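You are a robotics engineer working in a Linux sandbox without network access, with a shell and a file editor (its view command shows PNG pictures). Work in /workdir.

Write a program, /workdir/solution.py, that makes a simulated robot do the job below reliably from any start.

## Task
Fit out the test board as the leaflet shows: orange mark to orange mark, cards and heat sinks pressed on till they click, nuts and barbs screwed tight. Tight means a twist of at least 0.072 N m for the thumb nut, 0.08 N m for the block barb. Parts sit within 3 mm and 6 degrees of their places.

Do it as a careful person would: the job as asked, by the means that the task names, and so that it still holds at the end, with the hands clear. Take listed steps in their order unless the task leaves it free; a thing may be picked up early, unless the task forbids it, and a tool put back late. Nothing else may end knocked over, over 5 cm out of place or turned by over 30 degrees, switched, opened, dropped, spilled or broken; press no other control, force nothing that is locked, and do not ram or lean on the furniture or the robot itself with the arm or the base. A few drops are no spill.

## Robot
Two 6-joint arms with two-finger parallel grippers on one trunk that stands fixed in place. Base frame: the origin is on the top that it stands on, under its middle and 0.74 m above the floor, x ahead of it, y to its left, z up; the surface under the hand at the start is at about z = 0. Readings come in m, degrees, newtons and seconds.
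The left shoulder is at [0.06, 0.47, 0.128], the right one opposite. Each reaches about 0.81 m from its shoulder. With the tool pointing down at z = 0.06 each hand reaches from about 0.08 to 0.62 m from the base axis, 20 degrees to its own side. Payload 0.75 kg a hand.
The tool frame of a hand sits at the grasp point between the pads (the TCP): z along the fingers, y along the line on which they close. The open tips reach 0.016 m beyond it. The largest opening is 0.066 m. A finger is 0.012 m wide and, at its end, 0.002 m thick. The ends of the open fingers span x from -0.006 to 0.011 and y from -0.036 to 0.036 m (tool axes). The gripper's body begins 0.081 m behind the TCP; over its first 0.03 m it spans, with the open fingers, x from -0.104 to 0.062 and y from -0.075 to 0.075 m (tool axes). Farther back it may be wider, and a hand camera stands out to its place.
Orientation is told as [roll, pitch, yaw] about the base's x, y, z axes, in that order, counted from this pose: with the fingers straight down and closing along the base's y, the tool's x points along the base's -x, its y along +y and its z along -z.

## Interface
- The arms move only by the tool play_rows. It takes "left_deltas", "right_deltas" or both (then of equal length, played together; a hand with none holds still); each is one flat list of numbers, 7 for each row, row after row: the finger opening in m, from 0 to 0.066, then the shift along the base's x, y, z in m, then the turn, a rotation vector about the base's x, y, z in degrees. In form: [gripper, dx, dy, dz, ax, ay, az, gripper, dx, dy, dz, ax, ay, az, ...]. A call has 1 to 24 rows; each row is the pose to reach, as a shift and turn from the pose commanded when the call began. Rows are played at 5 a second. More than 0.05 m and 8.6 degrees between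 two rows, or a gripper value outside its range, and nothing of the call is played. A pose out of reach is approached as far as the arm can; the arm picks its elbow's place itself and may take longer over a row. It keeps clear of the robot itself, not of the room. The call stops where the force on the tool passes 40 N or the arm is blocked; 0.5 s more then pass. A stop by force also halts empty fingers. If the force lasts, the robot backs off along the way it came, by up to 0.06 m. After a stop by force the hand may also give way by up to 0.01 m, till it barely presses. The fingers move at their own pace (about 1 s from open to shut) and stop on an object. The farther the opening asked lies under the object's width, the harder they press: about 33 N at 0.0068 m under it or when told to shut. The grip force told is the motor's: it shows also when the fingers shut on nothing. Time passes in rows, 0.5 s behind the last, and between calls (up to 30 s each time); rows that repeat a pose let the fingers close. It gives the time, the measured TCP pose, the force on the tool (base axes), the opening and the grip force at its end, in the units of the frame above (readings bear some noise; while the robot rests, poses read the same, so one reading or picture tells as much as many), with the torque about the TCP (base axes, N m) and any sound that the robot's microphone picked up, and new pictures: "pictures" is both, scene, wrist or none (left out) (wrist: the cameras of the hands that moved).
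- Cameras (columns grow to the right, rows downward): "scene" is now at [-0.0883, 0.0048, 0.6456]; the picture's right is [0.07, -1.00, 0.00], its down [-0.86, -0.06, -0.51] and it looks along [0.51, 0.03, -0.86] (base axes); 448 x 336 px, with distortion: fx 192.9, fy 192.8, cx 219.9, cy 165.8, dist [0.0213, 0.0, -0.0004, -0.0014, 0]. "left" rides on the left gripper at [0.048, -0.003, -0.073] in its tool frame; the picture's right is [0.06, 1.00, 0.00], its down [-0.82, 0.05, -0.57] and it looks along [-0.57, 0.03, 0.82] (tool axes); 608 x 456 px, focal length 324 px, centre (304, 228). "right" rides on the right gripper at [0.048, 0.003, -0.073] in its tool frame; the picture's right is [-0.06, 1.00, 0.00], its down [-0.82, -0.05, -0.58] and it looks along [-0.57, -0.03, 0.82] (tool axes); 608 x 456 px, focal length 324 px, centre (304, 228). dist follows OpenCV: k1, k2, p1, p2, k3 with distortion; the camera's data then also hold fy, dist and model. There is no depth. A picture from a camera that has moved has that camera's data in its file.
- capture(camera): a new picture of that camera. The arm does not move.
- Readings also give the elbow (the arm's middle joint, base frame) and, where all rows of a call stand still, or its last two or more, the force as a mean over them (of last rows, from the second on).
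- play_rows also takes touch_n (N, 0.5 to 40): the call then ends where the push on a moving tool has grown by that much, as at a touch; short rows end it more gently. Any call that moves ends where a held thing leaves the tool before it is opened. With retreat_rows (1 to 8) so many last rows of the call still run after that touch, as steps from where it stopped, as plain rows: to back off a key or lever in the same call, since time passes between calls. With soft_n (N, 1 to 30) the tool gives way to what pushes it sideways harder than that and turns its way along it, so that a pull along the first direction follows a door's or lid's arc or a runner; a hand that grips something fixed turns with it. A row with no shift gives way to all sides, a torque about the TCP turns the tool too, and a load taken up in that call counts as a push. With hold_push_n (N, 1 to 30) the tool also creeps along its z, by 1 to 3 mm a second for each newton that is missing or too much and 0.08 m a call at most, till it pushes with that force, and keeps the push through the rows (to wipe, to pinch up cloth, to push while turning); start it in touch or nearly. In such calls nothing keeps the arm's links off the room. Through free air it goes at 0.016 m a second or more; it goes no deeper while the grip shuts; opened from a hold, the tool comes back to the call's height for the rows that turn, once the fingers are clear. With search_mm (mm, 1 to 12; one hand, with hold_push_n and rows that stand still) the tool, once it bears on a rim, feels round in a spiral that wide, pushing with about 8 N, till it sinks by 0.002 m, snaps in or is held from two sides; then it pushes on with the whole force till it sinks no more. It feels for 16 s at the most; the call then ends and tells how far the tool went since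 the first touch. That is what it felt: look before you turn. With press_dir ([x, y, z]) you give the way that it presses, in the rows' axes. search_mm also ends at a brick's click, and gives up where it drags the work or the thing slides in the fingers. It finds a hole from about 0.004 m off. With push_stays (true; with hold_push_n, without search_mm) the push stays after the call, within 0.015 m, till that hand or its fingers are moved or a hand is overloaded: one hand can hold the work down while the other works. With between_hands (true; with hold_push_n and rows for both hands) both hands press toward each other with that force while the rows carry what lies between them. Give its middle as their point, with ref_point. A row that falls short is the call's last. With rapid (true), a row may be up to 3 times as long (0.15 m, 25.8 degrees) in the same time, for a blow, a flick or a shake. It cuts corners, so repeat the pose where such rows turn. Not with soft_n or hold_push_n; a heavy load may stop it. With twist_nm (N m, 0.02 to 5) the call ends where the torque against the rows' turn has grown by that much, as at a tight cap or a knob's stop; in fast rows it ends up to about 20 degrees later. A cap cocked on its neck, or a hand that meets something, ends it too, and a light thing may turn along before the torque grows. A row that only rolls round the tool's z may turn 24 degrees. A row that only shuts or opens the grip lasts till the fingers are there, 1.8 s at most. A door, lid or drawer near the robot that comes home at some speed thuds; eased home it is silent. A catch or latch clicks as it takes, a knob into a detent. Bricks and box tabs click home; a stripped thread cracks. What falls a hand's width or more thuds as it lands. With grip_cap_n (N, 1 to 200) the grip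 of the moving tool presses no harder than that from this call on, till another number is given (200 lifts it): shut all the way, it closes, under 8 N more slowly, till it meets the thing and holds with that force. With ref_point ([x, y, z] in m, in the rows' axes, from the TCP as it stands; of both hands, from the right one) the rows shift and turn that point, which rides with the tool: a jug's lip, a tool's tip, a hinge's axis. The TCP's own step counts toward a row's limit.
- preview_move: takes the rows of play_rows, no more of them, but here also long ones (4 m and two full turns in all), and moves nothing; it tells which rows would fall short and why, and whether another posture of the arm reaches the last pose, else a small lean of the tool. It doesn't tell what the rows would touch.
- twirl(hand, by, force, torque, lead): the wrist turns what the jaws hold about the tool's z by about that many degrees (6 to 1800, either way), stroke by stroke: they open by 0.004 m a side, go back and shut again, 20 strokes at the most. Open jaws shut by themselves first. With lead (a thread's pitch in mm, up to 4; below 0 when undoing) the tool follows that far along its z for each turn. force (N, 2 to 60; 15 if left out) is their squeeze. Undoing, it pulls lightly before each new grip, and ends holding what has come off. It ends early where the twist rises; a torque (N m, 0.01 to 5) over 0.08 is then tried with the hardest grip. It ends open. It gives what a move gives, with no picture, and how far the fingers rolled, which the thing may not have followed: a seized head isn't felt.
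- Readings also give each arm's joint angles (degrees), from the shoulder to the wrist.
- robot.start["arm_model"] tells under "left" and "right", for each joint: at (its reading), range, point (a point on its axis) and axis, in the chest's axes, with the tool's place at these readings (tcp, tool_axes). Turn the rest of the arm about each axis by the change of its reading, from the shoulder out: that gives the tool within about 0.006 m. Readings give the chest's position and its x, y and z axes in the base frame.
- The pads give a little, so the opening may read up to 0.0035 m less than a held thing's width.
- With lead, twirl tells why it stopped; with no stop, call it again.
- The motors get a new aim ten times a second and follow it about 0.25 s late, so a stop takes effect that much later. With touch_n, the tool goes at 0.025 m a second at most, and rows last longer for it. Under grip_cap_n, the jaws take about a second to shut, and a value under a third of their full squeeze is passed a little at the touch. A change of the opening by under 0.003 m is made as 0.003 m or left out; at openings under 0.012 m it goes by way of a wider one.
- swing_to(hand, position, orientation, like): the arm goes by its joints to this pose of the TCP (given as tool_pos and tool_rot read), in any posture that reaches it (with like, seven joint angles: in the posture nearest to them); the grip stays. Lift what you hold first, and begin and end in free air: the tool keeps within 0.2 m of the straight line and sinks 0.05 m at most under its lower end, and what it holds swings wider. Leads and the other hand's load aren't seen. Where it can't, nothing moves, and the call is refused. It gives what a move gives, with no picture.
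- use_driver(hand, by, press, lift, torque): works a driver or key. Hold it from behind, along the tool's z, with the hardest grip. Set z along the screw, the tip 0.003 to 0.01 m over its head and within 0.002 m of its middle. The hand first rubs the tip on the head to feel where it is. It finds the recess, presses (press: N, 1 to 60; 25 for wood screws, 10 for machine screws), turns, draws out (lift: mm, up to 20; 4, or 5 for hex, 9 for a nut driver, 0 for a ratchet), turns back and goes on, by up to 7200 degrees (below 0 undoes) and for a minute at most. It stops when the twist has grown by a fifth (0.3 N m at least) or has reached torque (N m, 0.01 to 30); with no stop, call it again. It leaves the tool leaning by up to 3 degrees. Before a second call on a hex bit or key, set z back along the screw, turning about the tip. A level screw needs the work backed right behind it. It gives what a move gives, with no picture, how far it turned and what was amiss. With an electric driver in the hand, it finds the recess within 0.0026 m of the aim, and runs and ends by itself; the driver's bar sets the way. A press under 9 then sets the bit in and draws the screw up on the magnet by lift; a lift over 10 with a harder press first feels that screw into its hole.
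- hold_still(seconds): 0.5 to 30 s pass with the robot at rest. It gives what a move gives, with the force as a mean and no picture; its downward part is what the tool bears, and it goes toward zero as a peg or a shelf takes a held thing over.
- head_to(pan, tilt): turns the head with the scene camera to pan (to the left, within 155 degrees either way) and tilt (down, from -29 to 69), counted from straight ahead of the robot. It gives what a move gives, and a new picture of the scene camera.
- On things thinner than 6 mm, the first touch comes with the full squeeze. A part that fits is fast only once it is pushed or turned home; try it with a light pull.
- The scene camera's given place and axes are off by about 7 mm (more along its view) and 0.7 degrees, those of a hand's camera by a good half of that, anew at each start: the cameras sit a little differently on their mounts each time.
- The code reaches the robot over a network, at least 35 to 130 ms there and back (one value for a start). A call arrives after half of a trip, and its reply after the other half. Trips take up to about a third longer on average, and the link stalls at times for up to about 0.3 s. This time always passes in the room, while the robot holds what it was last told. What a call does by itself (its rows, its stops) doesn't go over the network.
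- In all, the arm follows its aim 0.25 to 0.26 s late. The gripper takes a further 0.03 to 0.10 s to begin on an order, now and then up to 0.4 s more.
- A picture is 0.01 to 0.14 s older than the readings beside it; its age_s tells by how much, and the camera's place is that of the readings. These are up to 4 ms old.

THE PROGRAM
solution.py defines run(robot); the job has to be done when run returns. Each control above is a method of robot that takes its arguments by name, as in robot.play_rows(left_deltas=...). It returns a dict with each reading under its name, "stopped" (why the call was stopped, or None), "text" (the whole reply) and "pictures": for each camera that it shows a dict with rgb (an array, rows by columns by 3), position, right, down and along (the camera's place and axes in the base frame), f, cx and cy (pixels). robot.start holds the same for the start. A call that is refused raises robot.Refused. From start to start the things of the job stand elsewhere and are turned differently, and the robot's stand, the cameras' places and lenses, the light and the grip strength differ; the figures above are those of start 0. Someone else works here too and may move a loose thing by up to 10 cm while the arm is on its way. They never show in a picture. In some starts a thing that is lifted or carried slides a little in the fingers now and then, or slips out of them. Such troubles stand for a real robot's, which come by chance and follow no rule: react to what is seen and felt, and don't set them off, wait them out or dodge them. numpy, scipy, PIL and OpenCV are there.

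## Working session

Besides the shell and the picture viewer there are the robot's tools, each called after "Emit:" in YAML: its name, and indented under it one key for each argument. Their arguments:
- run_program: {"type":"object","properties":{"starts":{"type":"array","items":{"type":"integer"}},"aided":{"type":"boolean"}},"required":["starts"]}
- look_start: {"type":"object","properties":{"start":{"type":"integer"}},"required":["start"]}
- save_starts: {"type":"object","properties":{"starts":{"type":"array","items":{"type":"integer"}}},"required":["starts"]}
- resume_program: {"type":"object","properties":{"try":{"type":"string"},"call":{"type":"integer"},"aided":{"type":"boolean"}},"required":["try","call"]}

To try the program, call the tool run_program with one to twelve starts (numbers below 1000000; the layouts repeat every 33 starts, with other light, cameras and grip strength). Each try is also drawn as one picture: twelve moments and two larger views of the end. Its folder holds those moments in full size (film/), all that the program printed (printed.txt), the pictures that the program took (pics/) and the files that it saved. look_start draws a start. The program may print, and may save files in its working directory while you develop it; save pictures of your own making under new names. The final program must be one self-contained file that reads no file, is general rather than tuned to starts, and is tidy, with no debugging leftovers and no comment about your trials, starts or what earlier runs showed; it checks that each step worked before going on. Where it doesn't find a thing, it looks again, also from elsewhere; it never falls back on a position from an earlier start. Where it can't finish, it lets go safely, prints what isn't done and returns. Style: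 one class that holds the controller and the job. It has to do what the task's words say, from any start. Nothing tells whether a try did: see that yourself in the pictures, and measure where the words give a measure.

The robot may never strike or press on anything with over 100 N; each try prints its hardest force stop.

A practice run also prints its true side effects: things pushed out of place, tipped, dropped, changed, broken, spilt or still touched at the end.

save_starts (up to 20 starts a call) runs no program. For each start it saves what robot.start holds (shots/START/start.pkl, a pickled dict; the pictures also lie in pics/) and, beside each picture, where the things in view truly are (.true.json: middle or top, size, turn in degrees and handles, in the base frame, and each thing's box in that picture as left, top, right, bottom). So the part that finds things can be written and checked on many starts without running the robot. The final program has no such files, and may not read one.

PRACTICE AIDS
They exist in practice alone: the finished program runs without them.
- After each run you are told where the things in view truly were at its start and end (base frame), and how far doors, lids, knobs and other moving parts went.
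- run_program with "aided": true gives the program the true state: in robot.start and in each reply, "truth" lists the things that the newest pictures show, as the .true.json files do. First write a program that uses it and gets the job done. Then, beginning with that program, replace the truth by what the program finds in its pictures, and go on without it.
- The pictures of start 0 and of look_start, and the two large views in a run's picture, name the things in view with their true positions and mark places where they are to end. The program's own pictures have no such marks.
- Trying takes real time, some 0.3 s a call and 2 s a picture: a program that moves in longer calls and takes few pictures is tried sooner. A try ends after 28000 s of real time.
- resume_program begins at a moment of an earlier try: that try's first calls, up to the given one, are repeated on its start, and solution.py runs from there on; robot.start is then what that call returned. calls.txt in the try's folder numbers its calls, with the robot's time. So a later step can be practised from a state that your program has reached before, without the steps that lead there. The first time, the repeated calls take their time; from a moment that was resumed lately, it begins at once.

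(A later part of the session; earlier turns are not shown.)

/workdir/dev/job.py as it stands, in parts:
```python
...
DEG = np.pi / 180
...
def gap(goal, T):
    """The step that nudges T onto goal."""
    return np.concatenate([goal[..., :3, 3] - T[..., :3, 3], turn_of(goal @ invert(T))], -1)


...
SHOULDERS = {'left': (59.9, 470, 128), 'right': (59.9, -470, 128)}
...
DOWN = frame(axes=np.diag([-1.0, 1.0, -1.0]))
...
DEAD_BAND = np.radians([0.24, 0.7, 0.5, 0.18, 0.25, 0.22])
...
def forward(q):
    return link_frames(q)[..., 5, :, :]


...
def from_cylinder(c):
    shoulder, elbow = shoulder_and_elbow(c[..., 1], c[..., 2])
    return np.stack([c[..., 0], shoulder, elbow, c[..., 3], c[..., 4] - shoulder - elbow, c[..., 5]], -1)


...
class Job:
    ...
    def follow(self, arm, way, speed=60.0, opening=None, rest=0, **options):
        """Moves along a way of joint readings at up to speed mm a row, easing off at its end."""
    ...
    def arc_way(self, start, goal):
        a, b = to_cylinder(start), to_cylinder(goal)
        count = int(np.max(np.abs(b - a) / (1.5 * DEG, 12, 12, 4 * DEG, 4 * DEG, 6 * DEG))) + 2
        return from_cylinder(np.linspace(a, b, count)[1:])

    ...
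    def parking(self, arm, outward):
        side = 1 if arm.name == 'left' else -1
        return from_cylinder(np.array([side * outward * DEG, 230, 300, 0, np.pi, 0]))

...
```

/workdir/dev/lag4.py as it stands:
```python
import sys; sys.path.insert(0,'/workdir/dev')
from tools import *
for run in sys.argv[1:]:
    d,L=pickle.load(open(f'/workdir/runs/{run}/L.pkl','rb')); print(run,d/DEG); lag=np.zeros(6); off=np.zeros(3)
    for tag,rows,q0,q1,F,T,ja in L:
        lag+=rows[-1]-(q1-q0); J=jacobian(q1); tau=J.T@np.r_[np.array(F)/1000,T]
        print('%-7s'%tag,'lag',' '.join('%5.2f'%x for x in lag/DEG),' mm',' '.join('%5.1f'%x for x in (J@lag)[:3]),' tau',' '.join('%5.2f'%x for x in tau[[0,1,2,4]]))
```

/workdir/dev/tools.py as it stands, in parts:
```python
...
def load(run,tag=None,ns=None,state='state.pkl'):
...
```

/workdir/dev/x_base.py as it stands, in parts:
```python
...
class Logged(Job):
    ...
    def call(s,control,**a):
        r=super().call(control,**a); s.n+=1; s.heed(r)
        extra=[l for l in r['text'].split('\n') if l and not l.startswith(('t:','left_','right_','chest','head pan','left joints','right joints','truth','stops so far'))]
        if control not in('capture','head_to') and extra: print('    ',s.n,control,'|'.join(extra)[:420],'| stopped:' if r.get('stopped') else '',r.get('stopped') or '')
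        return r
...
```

Emit:
run_program:
  starts: [1,7]
  aided: true

```text
start 1: the program ran to its end; ended at 156 s after 84 calls; force stops 0; side effects: none; picture: runs/016_start1/film.png
truly, at the start (base frame, m): processor middle [0.242, -0.209, 0.012], turned 0.0 degrees; water block middle [0.438, -0.254, 0.014], turned 152.0 degrees; mounting spring middle [0.329, -0.236, 0.013], turned -124.0 degrees; mounting spring middle [0.462, -0.139, 0.009], turned 139.0 degrees; narrow heat sink middle [0.12, 0.072, 0.007], turned 43.0 degrees; long heat sink middle [0.176, 0.358, 0.007], turned 162.0 degrees; square heat sink middle [0.498, 0.442, 0.008], turned -74.0 degrees; thumb nut middle [0.481, -0.068, 0.008], turned 85.0 degrees; thumb nut middle [0.17, -0.122, 0.008], turned 155.0 degrees; thumb nut middle [0.212, -0.102, 0.013], turned -111.0 degrees; thumb nut middle [0.036, -0.138, 0.008], turned 23.0 degrees; block barb middle [0.145, -0.054, 0.01], turned -110.0 degrees; block barb middle [0.378, -0.144, 0.01], turned -125.0 degrees; memory stick middle [0.295, 0.308, 0.022], turned -90.0 degrees; memory stick middle [0.295, 0.276, 0.022], turned -90.0 degrees; memory stick middle [0.295, 0.244, 0.022], turned 90.0 degrees
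truly, at the end (base frame, m): processor middle [0.242, -0.209, 0.012], turned 0.0 degrees; water block middle [0.438, -0.254, 0.014], turned 152.0 degrees; narrow heat sink middle [0.12, 0.072, 0.007], turned 43.0 degrees; long heat sink middle [0.176, 0.358, 0.007], turned 162.0 degrees; square heat sink middle [0.498, 0.442, 0.008], turned -74.0 degrees; thumb nut middle [0.17, -0.122, 0.008], turned 155.0 degrees; thumb nut middle [0.212, -0.102, 0.013], turned -111.0 degrees; thumb nut middle [0.036, -0.138, 0.008], turned 23.0 degrees; block barb middle [0.145, -0.054, 0.01], turned -110.0 degrees; block barb middle [0.378, -0.144, 0.01], turned -125.0 degrees; memory stick middle [0.295, 0.308, 0.022], turned -90.0 degrees; memory stick middle [0.295, 0.276, 0.022], turned -90.0 degrees; memory stick middle [0.295, 0.244, 0.022], turned 90.0 degrees; memory stick middle [0.295, 0.212, 0.022], turned -90.0 degrees; graphics card middle [0.487, 0.257, 0.008], turned 90.0 degrees; leaflet middle [0.616, 0.046, 0.133], turned -90.0 degrees

start 7: the program ran to its end; ended at 156 s after 84 calls; force stops 0; side effects: none; picture: runs/016_start7/film.png
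truly, at the start (base frame, m): processor middle [0.233, -0.205, 0.011], turned 3.0 degrees; water block middle [0.377, -0.214, 0.014], turned 63.0 degrees; mounting spring middle [0.025, -0.341, 0.009], turned 92.0 degrees; mounting spring middle [0.286, -0.136, 0.009], turned -168.0 degrees; narrow heat sink middle [0.113, 0.265, 0.007], turned -97.0 degrees; long heat sink middle [0.036, 0.261, 0.007], turned -38.0 degrees; square heat sink middle [0.315, 0.372, 0.008], turned 62.0 degrees; thumb nut middle [0.061, -0.047, 0.008], turned -161.0 degrees; thumb nut middle [0.132, -0.263, 0.008], turned -22.0 degrees; thumb nut middle [0.045, -0.193, 0.008], turned -109.0 degrees; thumb nut middle [0.232, -0.109, 0.013], turned -165.0 degrees; block barb middle [0.383, -0.129, 0.01], turned -111.0 degrees; block barb middle [0.094, -0.114, 0.01], turned -59.0 degrees; memory stick middle [0.245, 0.308, 0.022], turned -90.0 degrees; memory stick middle [0.245, 0.276, 0.022], turned -90.0 degrees; memory stick middle [0.245, 0.244, 0.022], turned 90.0 degrees
truly, at the end (base frame, m): processor middle [0.233, -0.205, 0.011], turned 3.0 degrees; water block middle [0.377, -0.214, 0.014], turned 63.0 degrees; mounting spring middle [0.025, -0.341, 0.009], turned 92.0 degrees; narrow heat sink middle [0.113, 0.265, 0.007], turned -97.0 degrees; long heat sink middle [0.036, 0.261, 0.007], turned -38.0 degrees; square heat sink middle [0.315, 0.372, 0.008], turned 62.0 degrees; thumb nut middle [0.061, -0.047, 0.008], turned -161.0 degrees; thumb nut middle [0.132, -0.263, 0.008], turned -22.0 degrees; thumb nut middle [0.045, -0.193, 0.008], turned -109.0 degrees; thumb nut middle [0.232, -0.109, 0.013], turned -165.0 degrees; block barb middle [0.383, -0.129, 0.01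], turned -111.0 degrees; block barb middle [0.094, -0.114, 0.01], turned -59.0 degrees; memory stick middle [0.245, 0.308, 0.022], turned -90.0 degrees; memory stick middle [0.245, 0.276, 0.022], turned -90.0 degrees; memory stick middle [0.245, 0.244, 0.022], turned 90.0 degrees; memory stick middle [0.245, 0.212, 0.022], turned -90.0 degrees
```

```bash
cd /workdir && python3 dev/lag4.py 016_start7
```

```text
016_start7 [ 0.05  0.01  0.18  0.05 -0.19  0.05]
load    lag  0.06  0.09  0.42  0.52  0.03  0.15  mm  -3.0  -0.3  -3.0  tau -0.07 -0.93 -0.78 -0.20
1mm/1   lag  0.09  0.08  0.18  0.56  0.19  0.09  mm  -3.1   0.2  -1.6  tau -0.15 -0.99 -0.50  0.09
1mm/1   lag  0.05  0.04  0.33  0.61  0.09  0.06  mm  -3.1  -0.0  -1.9  tau  0.11 -0.40 -0.00  0.27
1mm/1   lag  0.07  0.09  0.00  0.65  0.36  0.09  mm  -3.2   0.4  -0.7  tau  0.15 -0.73 -0.82 -0.32
1mm/1   lag  0.13  0.11 -0.20  0.30  0.45  0.19  mm  -2.4   0.5   0.1  tau  0.08 -1.39 -1.19 -0.32
1mm/1   lag  0.13  0.09 -0.25  0.35  0.52  0.19  mm  -2.5   0.5   0.5  tau  0.41 -1.23 -1.15 -0.37
1mm/1   lag  0.02  0.08 -0.28  0.39  0.47  0.19  mm  -1.6   0.4   0.8  tau -0.06 -1.30 -1.29 -0.45
1mm/1   lag  0.01  0.08 -0.12  0.44  0.31  0.18  mm  -1.7   0.3  -0.1  tau -0.40 -0.57 -0.85 -0.44
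1mm/1   lag  0.06  0.05 -0.00  0.39  0.23  0.25  mm  -2.1   0.3  -0.3  tau  0.42 -0.62 -0.74 -0.30
1mm/1   lag  0.07  0.09 -0.05  0.44  0.34  0.26  mm  -2.4   0.2  -0.4  tau -0.23 -0.70 -0.70 -0.21
1mm/1   lag -0.03  0.08 -0.13  0.48  0.42  0.17  mm  -1.7  -0.1  -0.0  tau  0.32 -1.04 -0.80 -0.15
wait    lag -0.04  0.02 -0.12  0.47  0.37  0.16  mm  -1.5  -0.0   0.5  tau -0.03 -0.23 -0.32 -0.16
1mm/5   lag -0.00  0.01 -0.06  0.52  0.33  0.21  mm  -2.0   0.2   0.3  tau  0.52 -1.45 -1.29 -0.37
1mm/5   lag  0.03  0.04 -0.46  0.56  0.51  0.15  mm  -1.8   1.3   2.1  tau -0.40 -0.34 -0.19  0.06
1mm/5   lag  0.05  0.04 -0.49  0.20  0.45  0.22  mm  -0.7   1.0   2.1  tau  0.15  0.53  0.98  0.58
1mm/5   lag  0.11 -0.02 -0.20  0.24  0.12  0.27  mm  -1.3   1.3   1.3  tau -0.23  0.52  1.59  1.14
1mm/5   lag  0.15  0.04 -0.27  0.29  0.12  0.33  mm  -1.7   1.8   1.0  tau  0.19 -0.37  0.17  0.35
3mm/1   lag  0.15  0.05 -0.33  0.44  0.28  0.36  mm  -2.3   1.8   1.2  tau  0.22 -1.01 -1.29 -0.59
wait    lag  0.15 -0.01 -0.27  0.43  0.19  0.35  mm  -2.2   1.9   1.5  tau -0.15 -0.72 -0.94 -0.44
3mm/1   lag  0.18  0.07  0.15  0.59 -0.00  0.40  mm  -3.5   1.3  -1.3  tau  0.03 -1.14 -0.93 -0.19
wait    lag  0.17  0.07  0.08  0.59  0.07  0.39  mm  -3.4   1.3  -0.9  tau -0.13 -1.13 -1.02 -0.28
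3mm/1   lag  0.29  0.12 -0.36  0.30  0.39  0.11  mm  -3.1   1.9   0.8  tau -0.10 -0.83 -0.95 -0.40
wait    lag  0.28  0.06 -0.30  0.29  0.30  0.10  mm  -3.0   2.0   1.1  tau  0.08 -0.95 -0.85 -0.21
3mm/1   lag  0.03  0.15 -0.50  0.42  0.42 -0.01  mm  -1.2   1.4   1.3  tau -0.34 -0.57 -1.02 -0.57
wait    lag  0.04  0.05 -0.37  0.42  0.29 -0.01  mm  -1.2   1.4   1.5  tau -0.26 -0.25 -0.08  0.05
3mm/6   lag  0.08  0.05  0.01  0.56  0.03 -0.05  mm  -2.4   1.2  -0.4  tau -0.29 -1.00 -0.95 -0.29
3mm/6   lag  0.01  0.11 -0.14  0.39  0.14 -0.04  mm  -1.2   0.8  -0.3  tau -0.22 -0.82 -0.68 -0.16
3mm/6   lag  0.09  0.12  0.09  0.44  0.01  0.09  mm  -2.3   0.7  -1.5  tau  0.19 -1.28 -0.68  0.09
3mm/6   lag  0.07  0.08  0.36  0.59 -0.12  0.19  mm  -3.0   0.2  -2.5  tau  0.23 -1.12 -0.81 -0.08
wait    lag  0.05  0.04  0.26  0.58 -0.08  0.17  mm  -2.6   0.3  -1.5  tau  0.07 -0.35 -0.16  0.08
.4mm/1  lag  0.06  0.01  0.34  0.59 -0.22  0.18  mm  -2.6   0.6  -1.6  tau -0.50 -0.79 -0.76 -0.20
.4mm/1  lag  0.05 -0.03  0.22  0.61 -0.07  0.19  mm  -2.6   0.6  -0.7  tau  0.22 -0.73 -0.80 -0.27
.4mm/1  lag  0.06 -0.03  0.13  0.62 -0.08  0.20  mm  -2.5   1.1  -0.3  tau  0.11 -0.32  0.15  0.31
.4mm/1  lag  0.04 -0.05  0.19  0.64 -0.11  0.19  mm  -2.4   0.9  -0.4  tau -0.30 -0.88 -0.73 -0.13
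.4mm/1  lag  0.03 -0.04  0.15  0.65 -0.08  0.19  mm  -2.4   1.0  -0.3  tau  0.18 -0.66 -0.72 -0.23
.4mm/1  lag  0.01 -0.05  0.17  0.67 -0.09  0.16  mm  -2.2   0.8  -0.3  tau -0.19 -1.15 -1.27 -0.45
.4mm/1  lag -0.05 -0.01 -0.11  0.68  0.06  0.12  mm  -1.4   1.3   0.8  tau  0.37 -0.95 -0.91 -0.27
.4mm/1  lag -0.04 -0.00 -0.54  0.35  0.32 -0.08  mm   0.1   1.7   2.8  tau -0.47 -0.69 -1.14 -0.61
.4mm/1  lag -0.02 -0.01 -0.47  0.37  0.26 -0.06  mm  -0.2   1.8   2.5  tau  0.03 -0.44 -0.43 -0.08
.4mm/1  lag  0.02  0.04 -0.58  0.40  0.41 -0.01  mm  -0.7   1.9   2.6  tau -0.40 -0.65 -1.00 -0.51
up      lag  0.12 -1.51 -0.90 -0.06  0.74  0.31  mm  -0.0   1.6  18.7  tau  0.23  1.12  0.13 -0.56
rev     lag  0.28 -1.29 -0.39  0.14  0.31  0.47  mm  -2.1   2.4  14.0  tau  0.01  1.41  1.06  0.21
rev     lag  0.24 -1.10 -0.01  0.03  0.12  0.43  mm  -2.0   1.3  10.2  tau  0.02  1.61  1.40  0.44
rev     lag  0.28 -0.85  0.05  0.22  0.31  0.36  mm  -3.3   1.1   7.6  tau  0.61 -0.35 -1.56 -1.27
rev     lag  0.33 -0.55 -0.23  0.01  0.58  0.43  mm  -3.2   1.0   6.3  tau  0.32 -0.35 -1.24 -0.96
rev     lag  0.25 -0.35 -0.20  0.21  0.45  0.34  mm  -2.9   1.1   4.3  tau -0.24 -0.00 -0.16 -0.21
rev     lag  0.06 -0.17 -0.19  0.40  0.36  0.15  mm  -1.9   0.7   2.6  tau -0.26 -0.59 -1.10 -0.68
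rev     lag  0.15  0.09 -0.14  0.10  0.35  0.26  mm  -1.9   0.4  -0.1  tau -0.10 -0.21  0.04  0.15
rev     lag  0.07  0.31 -0.60  0.29  0.59  0.18  mm  -1.4   1.0   0.3  tau  0.06 -1.18 -1.23 -0.49
rev     lag  0.04  0.43 -0.75  0.39  0.52  0.16  mm  -1.0   1.7  -0.1  tau -0.13  0.10  1.02  0.89
rev     lag  0.02  0.41 -0.60  0.17  0.30  0.05  mm  -0.1   1.3  -0.7  tau  0.11  0.23  1.01  0.92
rev     lag  0.11  0.55 -0.36  0.28  0.53  0.15  mm  -2.0   0.5  -3.2  tau  0.20 -0.57 -0.49 -0.11
rev     lag  0.09  0.50 -0.33  0.26  0.45  0.15  mm  -1.8   0.5  -2.9  tau  0.04 -0.74 -0.37  0.11
rev     lag  0.11  0.48 -0.33  0.35  0.37  0.17  mm  -2.1   1.0  -2.7  tau  0.01 -1.29 -0.80 -0.01
rev     lag  0.08  0.68 -0.60  0.44  0.46  0.16  mm  -1.7   1.5  -3.1  tau  0.01 -0.72 -0.29  0.18
loop3   lag  0.26  0.67 -0.37  0.24  0.33  0.15  mm  -2.8   1.6  -4.3  tau  0.33 -0.99 -0.66 -0.11
loop3   lag -0.02  0.46 -0.27  0.23  0.35 -0.04  mm  -0.7  -0.1  -2.8  tau -0.17 -0.95 -0.40  0.15
loop3   lag  0.29  0.35 -0.01  0.24  0.20  0.17  mm  -3.4   1.1  -3.1  tau -0.42 -0.73 -0.26  0.14
loop3   lag  0.16  0.62 -0.34  0.27  0.25  0.35  mm  -2.0   1.4  -4.0  tau -0.20 -0.60 -0.29  0.03
loop3   lag  0.23  0.36 -0.09  0.29  0.27  0.22  mm  -3.1   1.0  -2.8  tau  0.23 -0.59  0.02  0.36
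loop8   lag  0.14  0.81 -1.02  0.28  0.85  0.04  mm  -1.6   1.7  -2.2  tau  0.40 -0.64 -0.01  0.32
loop8   lag  0.06  0.76 -0.80  0.38  0.67  0.05  mm  -1.4   1.3  -2.9  tau -0.12 -1.12 -0.76 -0.04
loop8   lag  0.10  0.26 -0.68  0.27  0.56  0.09  mm  -1.2   1.5   1.1  tau  0.19  0.40  1.73  1.40
loop8   lag  0.16  0.10 -0.29  0.28  0.03  0.04  mm  -1.5   2.1   0.5  tau -0.16  0.27  1.18  0.96
loop8   lag  0.16  0.85 -1.15  0.24  1.04  0.18  mm  -1.7   1.6  -1.9  tau -0.33 -1.12 -0.25  0.35
dither  lag -0.14 -0.29 -1.36  0.18  0.89 -0.02  mm   2.0   2.1   9.6  tau  0.38  0.13 -0.51 -0.51
dither  lag  0.14 -0.52 -0.63  0.21  0.50  0.35  mm  -1.0   2.2   8.1  tau  0.01 -0.21 -1.04 -0.81
dither  lag  0.03 -0.41 -0.82  0.21  0.57  0.34  mm   0.1   2.0   8.0  tau  0.13 -0.01 -0.56 -0.49
dither  lag  0.07 -0.42  0.13  0.24 -0.16 -0.03  mm  -1.1   1.1   3.2  tau -0.24  0.26  0.38  0.25
dither  lag  0.02 -0.64 -0.53  0.18  0.42  0.04  mm   0.1   1.5   8.6  tau  0.17  1.07  1.36  0.70
dither  lag  0.15 -0.79  0.19  0.14 -0.25  0.15  mm  -1.2   1.7   6.3  tau  0.10  1.15  1.38  0.72
dither  lag -0.01 -0.88 -0.22  0.19 -0.06  0.19  mm   0.5   1.9   9.2  tau -0.09  0.55 -0.40 -0.66
dither  lag  0.11 -0.73 -0.76  0.17  0.73  0.22  mm  -0.7   1.9  10.7  tau  0.09  0.44 -1.17 -1.43
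dither2 lag -0.06 -0.46  0.10  0.08  0.11  0.14  mm  -0.0  -0.5   3.8  tau  0.26  0.16  0.27  0.15
dither2 lag -0.09 -0.07 -1.68  0.17  1.00  0.23  mm   2.1   2.9   9.3  tau -0.43  1.08  0.91  0.22
dither2 lag  0.08  0.03 -0.89  0.19  0.40  0.38  mm   0.0   2.7   4.3  tau -0.60  0.36  0.96  0.78
dither2 lag  0.07 -0.59 -0.46  0.22  0.70  0.08  mm  -1.2   0.7   7.9  tau -0.07  0.56  0.62  0.23
dither2 lag -0.03 -1.38 -0.45  0.25  0.58  0.19  mm   0.2   1.4  15.1  tau -0.15 -0.43 -2.22 -1.84
dither2 lag  0.03 -0.65 -0.20  0.24  0.59  0.24  mm  -1.3   0.0   7.1  tau -0.24 -0.91 -1.89 -1.29
dither2 lag  0.00 -0.71  0.08  0.27  0.27 -0.00  mm  -1.2  -0.0   6.2  tau  0.55 -0.77 -1.59 -1.06
dither2 lag -0.09 -0.55 -0.93  0.24  0.52  0.11  mm   1.3   2.2   9.8  tau  0.06  0.74  0.06 -0.28
```

```bash
cd /workdir && cat > solution.py <<'E'
import sys; sys.path.insert(0,'/workdir/dev')
from x_base import *
def run(robot):
    j=Logged(robot); L=[]
    for a in j.arms: j.follow(a,j.arc_way(a.q,j.parking(a,10)),50)
    a=j.arms[j.start_no%2]; sg=1 if a.name=='right' else -1
    q=from_cylinder(np.array([sg*56*DEG,470,230,0,np.pi,0])); j.follow(a,j.arc_way(a.q,q),40,rest=2)
    C=[a.q+a.lag]
    def go(tag,rows,**o):
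        rows=C[0]+np.atleast_2d(rows); st=gap(forward(rows),forward(C[0])); q0=a.q
        r=j.call('play_rows',**{a.name+'_deltas':np.c_[np.full(len(st),0.066),st[:,:3]/1000,st[:,3:]/DEG].ravel().tolist()},pictures='none',**o)
        L.append((tag,rows-C[0],q0,a.q,a.force,r[a.name+'_ft_torque'],r['t'])); C[0]=rows[-1]; pickle.dump((d,L),open('L.pkl','wb'))
    d=np.array([0.1,0.1,0.1,0.1,-0.1,0.1])*DEG*(sg,1,1,1,1,1)
    ramp=lambda v,n,rest=0:np.outer(np.r_[np.arange(1,n+1)/n,[1]*rest],v)
    N=14
    for tag,k,n,rest,o in [('plain',1,1,0,{}),('tiny',0.1,1,0,{}),('micro',0.01,1,0,{}),('rest3',1,1,3,{}),('touch',1,1,0,dict(touch_n=40)),('soft',1,1,0,dict(soft_n=30)),('rapid',1,1,0,dict(rapid=True)),('twist',1,1,0,dict(twist_nm=5)),('still',0,1,0,{}),('3x',3,1,0,{}),('3x/6',3,6,0,{})]:
        go('load',ramp(25*d,4,2))
        for i in range(N): go(tag,ramp(k*d,n,rest),**o)
        go('back',ramp(-(25+N*k)*d,5))
    go('load',ramp(25*d,4,2)); c=a.q+DEAD_BAND*np.sign(d)
    for i in range(N):
        c=c+d; T=forward(c); q0=a.q
        r=j.call('swing_to',hand=a.name,position=((T[:3,3]+SHOULDERS[a.name])/1000).tolist(),orientation=Rotation.from_matrix((T@DOWN)[:3,:3]).as_euler('xyz',degrees=True).tolist())
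        L.append(('swing',d[None],q0,a.q,a.force,r[a.name+'_ft_torque'],r['t'])); pickle.dump((d,L),open('L.pkl','wb'))
E
cat > dev/lag5.py <<'E'
import sys; sys.path.insert(0,'/workdir/dev')
from tools import *
for run in sys.argv[1:]:
    d,L=pickle.load(open(f'/workdir/runs/{run}/L.pkl','rb')); print(run)
    for tag,G in itertools.groupby(L,lambda l:l[0]):
        G=list(G)
        if tag in('load','back'): continue
        E=np.array([(q1-q0)-rows[-1] for _,rows,q0,q1,*_ in G]); F=np.array([g[4] for g in G])
        print('%-6s'%tag,'rms',(E.std(0)/DEG),'F sd',F.std(0),'dt %.2f'%np.mean(np.diff([g[6] for g in G])),' dq3',' '.join('%.2f'%((g[3]-g[2])[2]/DEG) for g in G))
E
```

```text
(no output)
```

Emit:
run_program:
  starts: [0]
  aided: true

```text
start 0: the program ran to its end; ended at 199 s after 194 calls; force stops 0; side effects: none; picture: runs/017_start0/film.png
truly, at the start (base frame, m): processor middle [0.243, -0.183, 0.016], turned 0.0 degrees; water block middle [0.416, -0.236, 0.014], turned -174.0 degrees; mounting spring middle [0.43, -0.151, 0.009], turned -143.0 degrees; narrow heat sink middle [0.298, 0.428, 0.007], turned 167.0 degrees; long heat sink middle [0.055, 0.15, 0.007], turned 35.0 degrees; square heat sink middle [0.487, 0.466, 0.008], turned -48.0 degrees; thumb nut middle [0.193, 0.047, 0.008], turned 87.0 degrees; thumb nut middle [0.136, -0.098, 0.008], turned 3.0 degrees; thumb nut middle [0.068, -0.311, 0.008], turned -9.0 degrees; thumb nut middle [0.069, -0.225, 0.008], turned 89.0 degrees; block barb middle [0.317, -0.274, 0.014], turned -47.0 degrees; block barb middle [0.564, -0.176, 0.01], turned 1.0 degrees; memory stick middle [0.295, 0.308, 0.022], turned -90.0 degrees; memory stick middle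 [0.295, 0.276, 0.022], turned -90.0 degrees; memory stick middle [0.295, 0.244, 0.022], turned 90.0 degrees; memory stick middle [0.295, 0.212, 0.022], turned -90.0 degrees
truly, at the end (base frame, m): processor middle [0.243, -0.183, 0.016], turned 0.0 degrees; water block middle [0.416, -0.236, 0.014], turned -174.0 degrees; narrow heat sink middle [0.298, 0.428, 0.007], turned 167.0 degrees; long heat sink middle [0.055, 0.15, 0.007], turned 35.0 degrees; square heat sink middle [0.487, 0.466, 0.008], turned -48.0 degrees; thumb nut middle [0.193, 0.047, 0.008], turned 87.0 degrees; thumb nut middle [0.136, -0.098, 0.008], turned 3.0 degrees; thumb nut middle [0.068, -0.311, 0.008], turned -9.0 degrees; thumb nut middle [0.069, -0.225, 0.008], turned 89.0 degrees; block barb middle [0.317, -0.274, 0.014], turned -47.0 degrees; block barb middle [0.564, -0.176, 0.01], turned 1.0 degrees; memory stick middle [0.295, 0.308, 0.022], turned -90.0 degrees; memory stick middle [0.295, 0.276, 0.022], turned -90.0 degrees; memory stick middle [0.295, 0.244, 0.022], turned 90.0 degrees; memory stick middle [0.295, 0.212, 0.022], turned -90.0 degrees; graphics card middle [0.499, 0.262, 0.008], turned -87.0 degrees
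```

```bash
cd /workdir && python3 dev/lag5.py 017_start0; cat runs/017_start0/out.txt | head -5
```

```text
017_start0
plain  rms [0.09 0.14 0.16 0.11 0.2  0.18] F sd [0.83 1.29 0.81] dt 0.78  dq3 0.13 0.15 0.03 0.49 0.28 -0.18 0.22 0.02 0.08 0.26 0.14 0.29 0.03 0.04
tiny   rms [0.01 0.04 0.04 0.03 0.05 0.09] F sd [0.93 1.55 0.6 ] dt 0.75  dq3 0.06 0.04 0.04 -0.04 0.03 0.07 0.01 -0.09 -0.02 0.01 0.01 -0.02 0.01 0.02
micro  rms [0.02 0.04 0.07 0.03 0.07 0.02] F sd [0.64 0.56 0.71] dt 0.76  dq3 -0.06 0.06 0.05 -0.09 0.07 0.01 0.13 0.03 -0.08 0.06 -0.05 0.03 0.06 -0.10
rest3  rms [0.09 0.14 0.15 0.14 0.14 0.16] F sd [1.48 2.11 1.35] dt 1.37  dq3 -0.01 0.01 0.17 0.00 0.30 -0.18 0.34 0.11 0.09 0.11 0.20 -0.06 0.13 0.34
touch  rms [0.11 0.12 0.17 0.11 0.17 0.09] F sd [1.18 1.88 0.88] dt 0.78  dq3 0.05 0.01 0.38 -0.10 -0.01 0.19 0.37 0.18 0.01 0.05 -0.02 0.20 0.52 0.14
soft   rms [0.12 0.08 0.16 0.13 0.17 0.16] F sd [0.88 1.47 0.84] dt 0.78  dq3 0.14 0.61 0.14 0.09 0.08 0.13 0.18 -0.06 0.13 0.07 0.12 0.03 0.38 0.25
rapid  rms [0.07 0.14 0.18 0.13 0.2  0.16] F sd [1.3  1.75 0.89] dt 0.76  dq3 0.17 0.10 -0.03 -0.03 0.54 0.14 -0.12 0.05 -0.04 0.34 0.13 0.09 0.34 -0.04
twist  rms [0.06 0.09 0.11 0.12 0.14 0.12] F sd [0.98 1.56 0.98] dt 0.79  dq3 0.18 0.25 0.05 0.05 0.00 0.30 0.09 0.03 0.33 0.03 0.13 0.09 -0.05 0.08
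still  rms [0.01 0.04 0.05 0.03 0.05 0.02] F sd [0.57 0.59 0.59] dt 0.76  dq3 0.04 0.07 -0.01 0.06 0.07 0.03 0.08 -0.07 0.01 0.06 -0.05 0.01 0.05 -0.08
3x     rms [0.1  0.15 0.14 0.12 0.16 0.12] F sd [0.5  0.68 0.55] dt 0.76  dq3 0.46 0.21 0.63 0.07 0.25 0.40 0.29 0.45 0.32 0.22 0.46 0.22 0.24 0.32
3x/6   rms [0.1  0.19 0.28 0.14 0.3  0.38] F sd [0.85 1.04 0.78] dt 1.77  dq3 0.80 -0.14 0.47 0.70 0.24 0.49 0.26 -0.04 0.43 0.42 0.53 0.14 0.09 0.79
swing  rms [0.08 0.27 0.2  0.12 0.11 0.15] F sd [0.88 1.24 0.67] dt 0.75  dq3 0.71 0.20 -0.06 0.35 0.01 -0.00 0.16 0.05 0.24 0.02 -0.03 0.21 0.01 0.23
```

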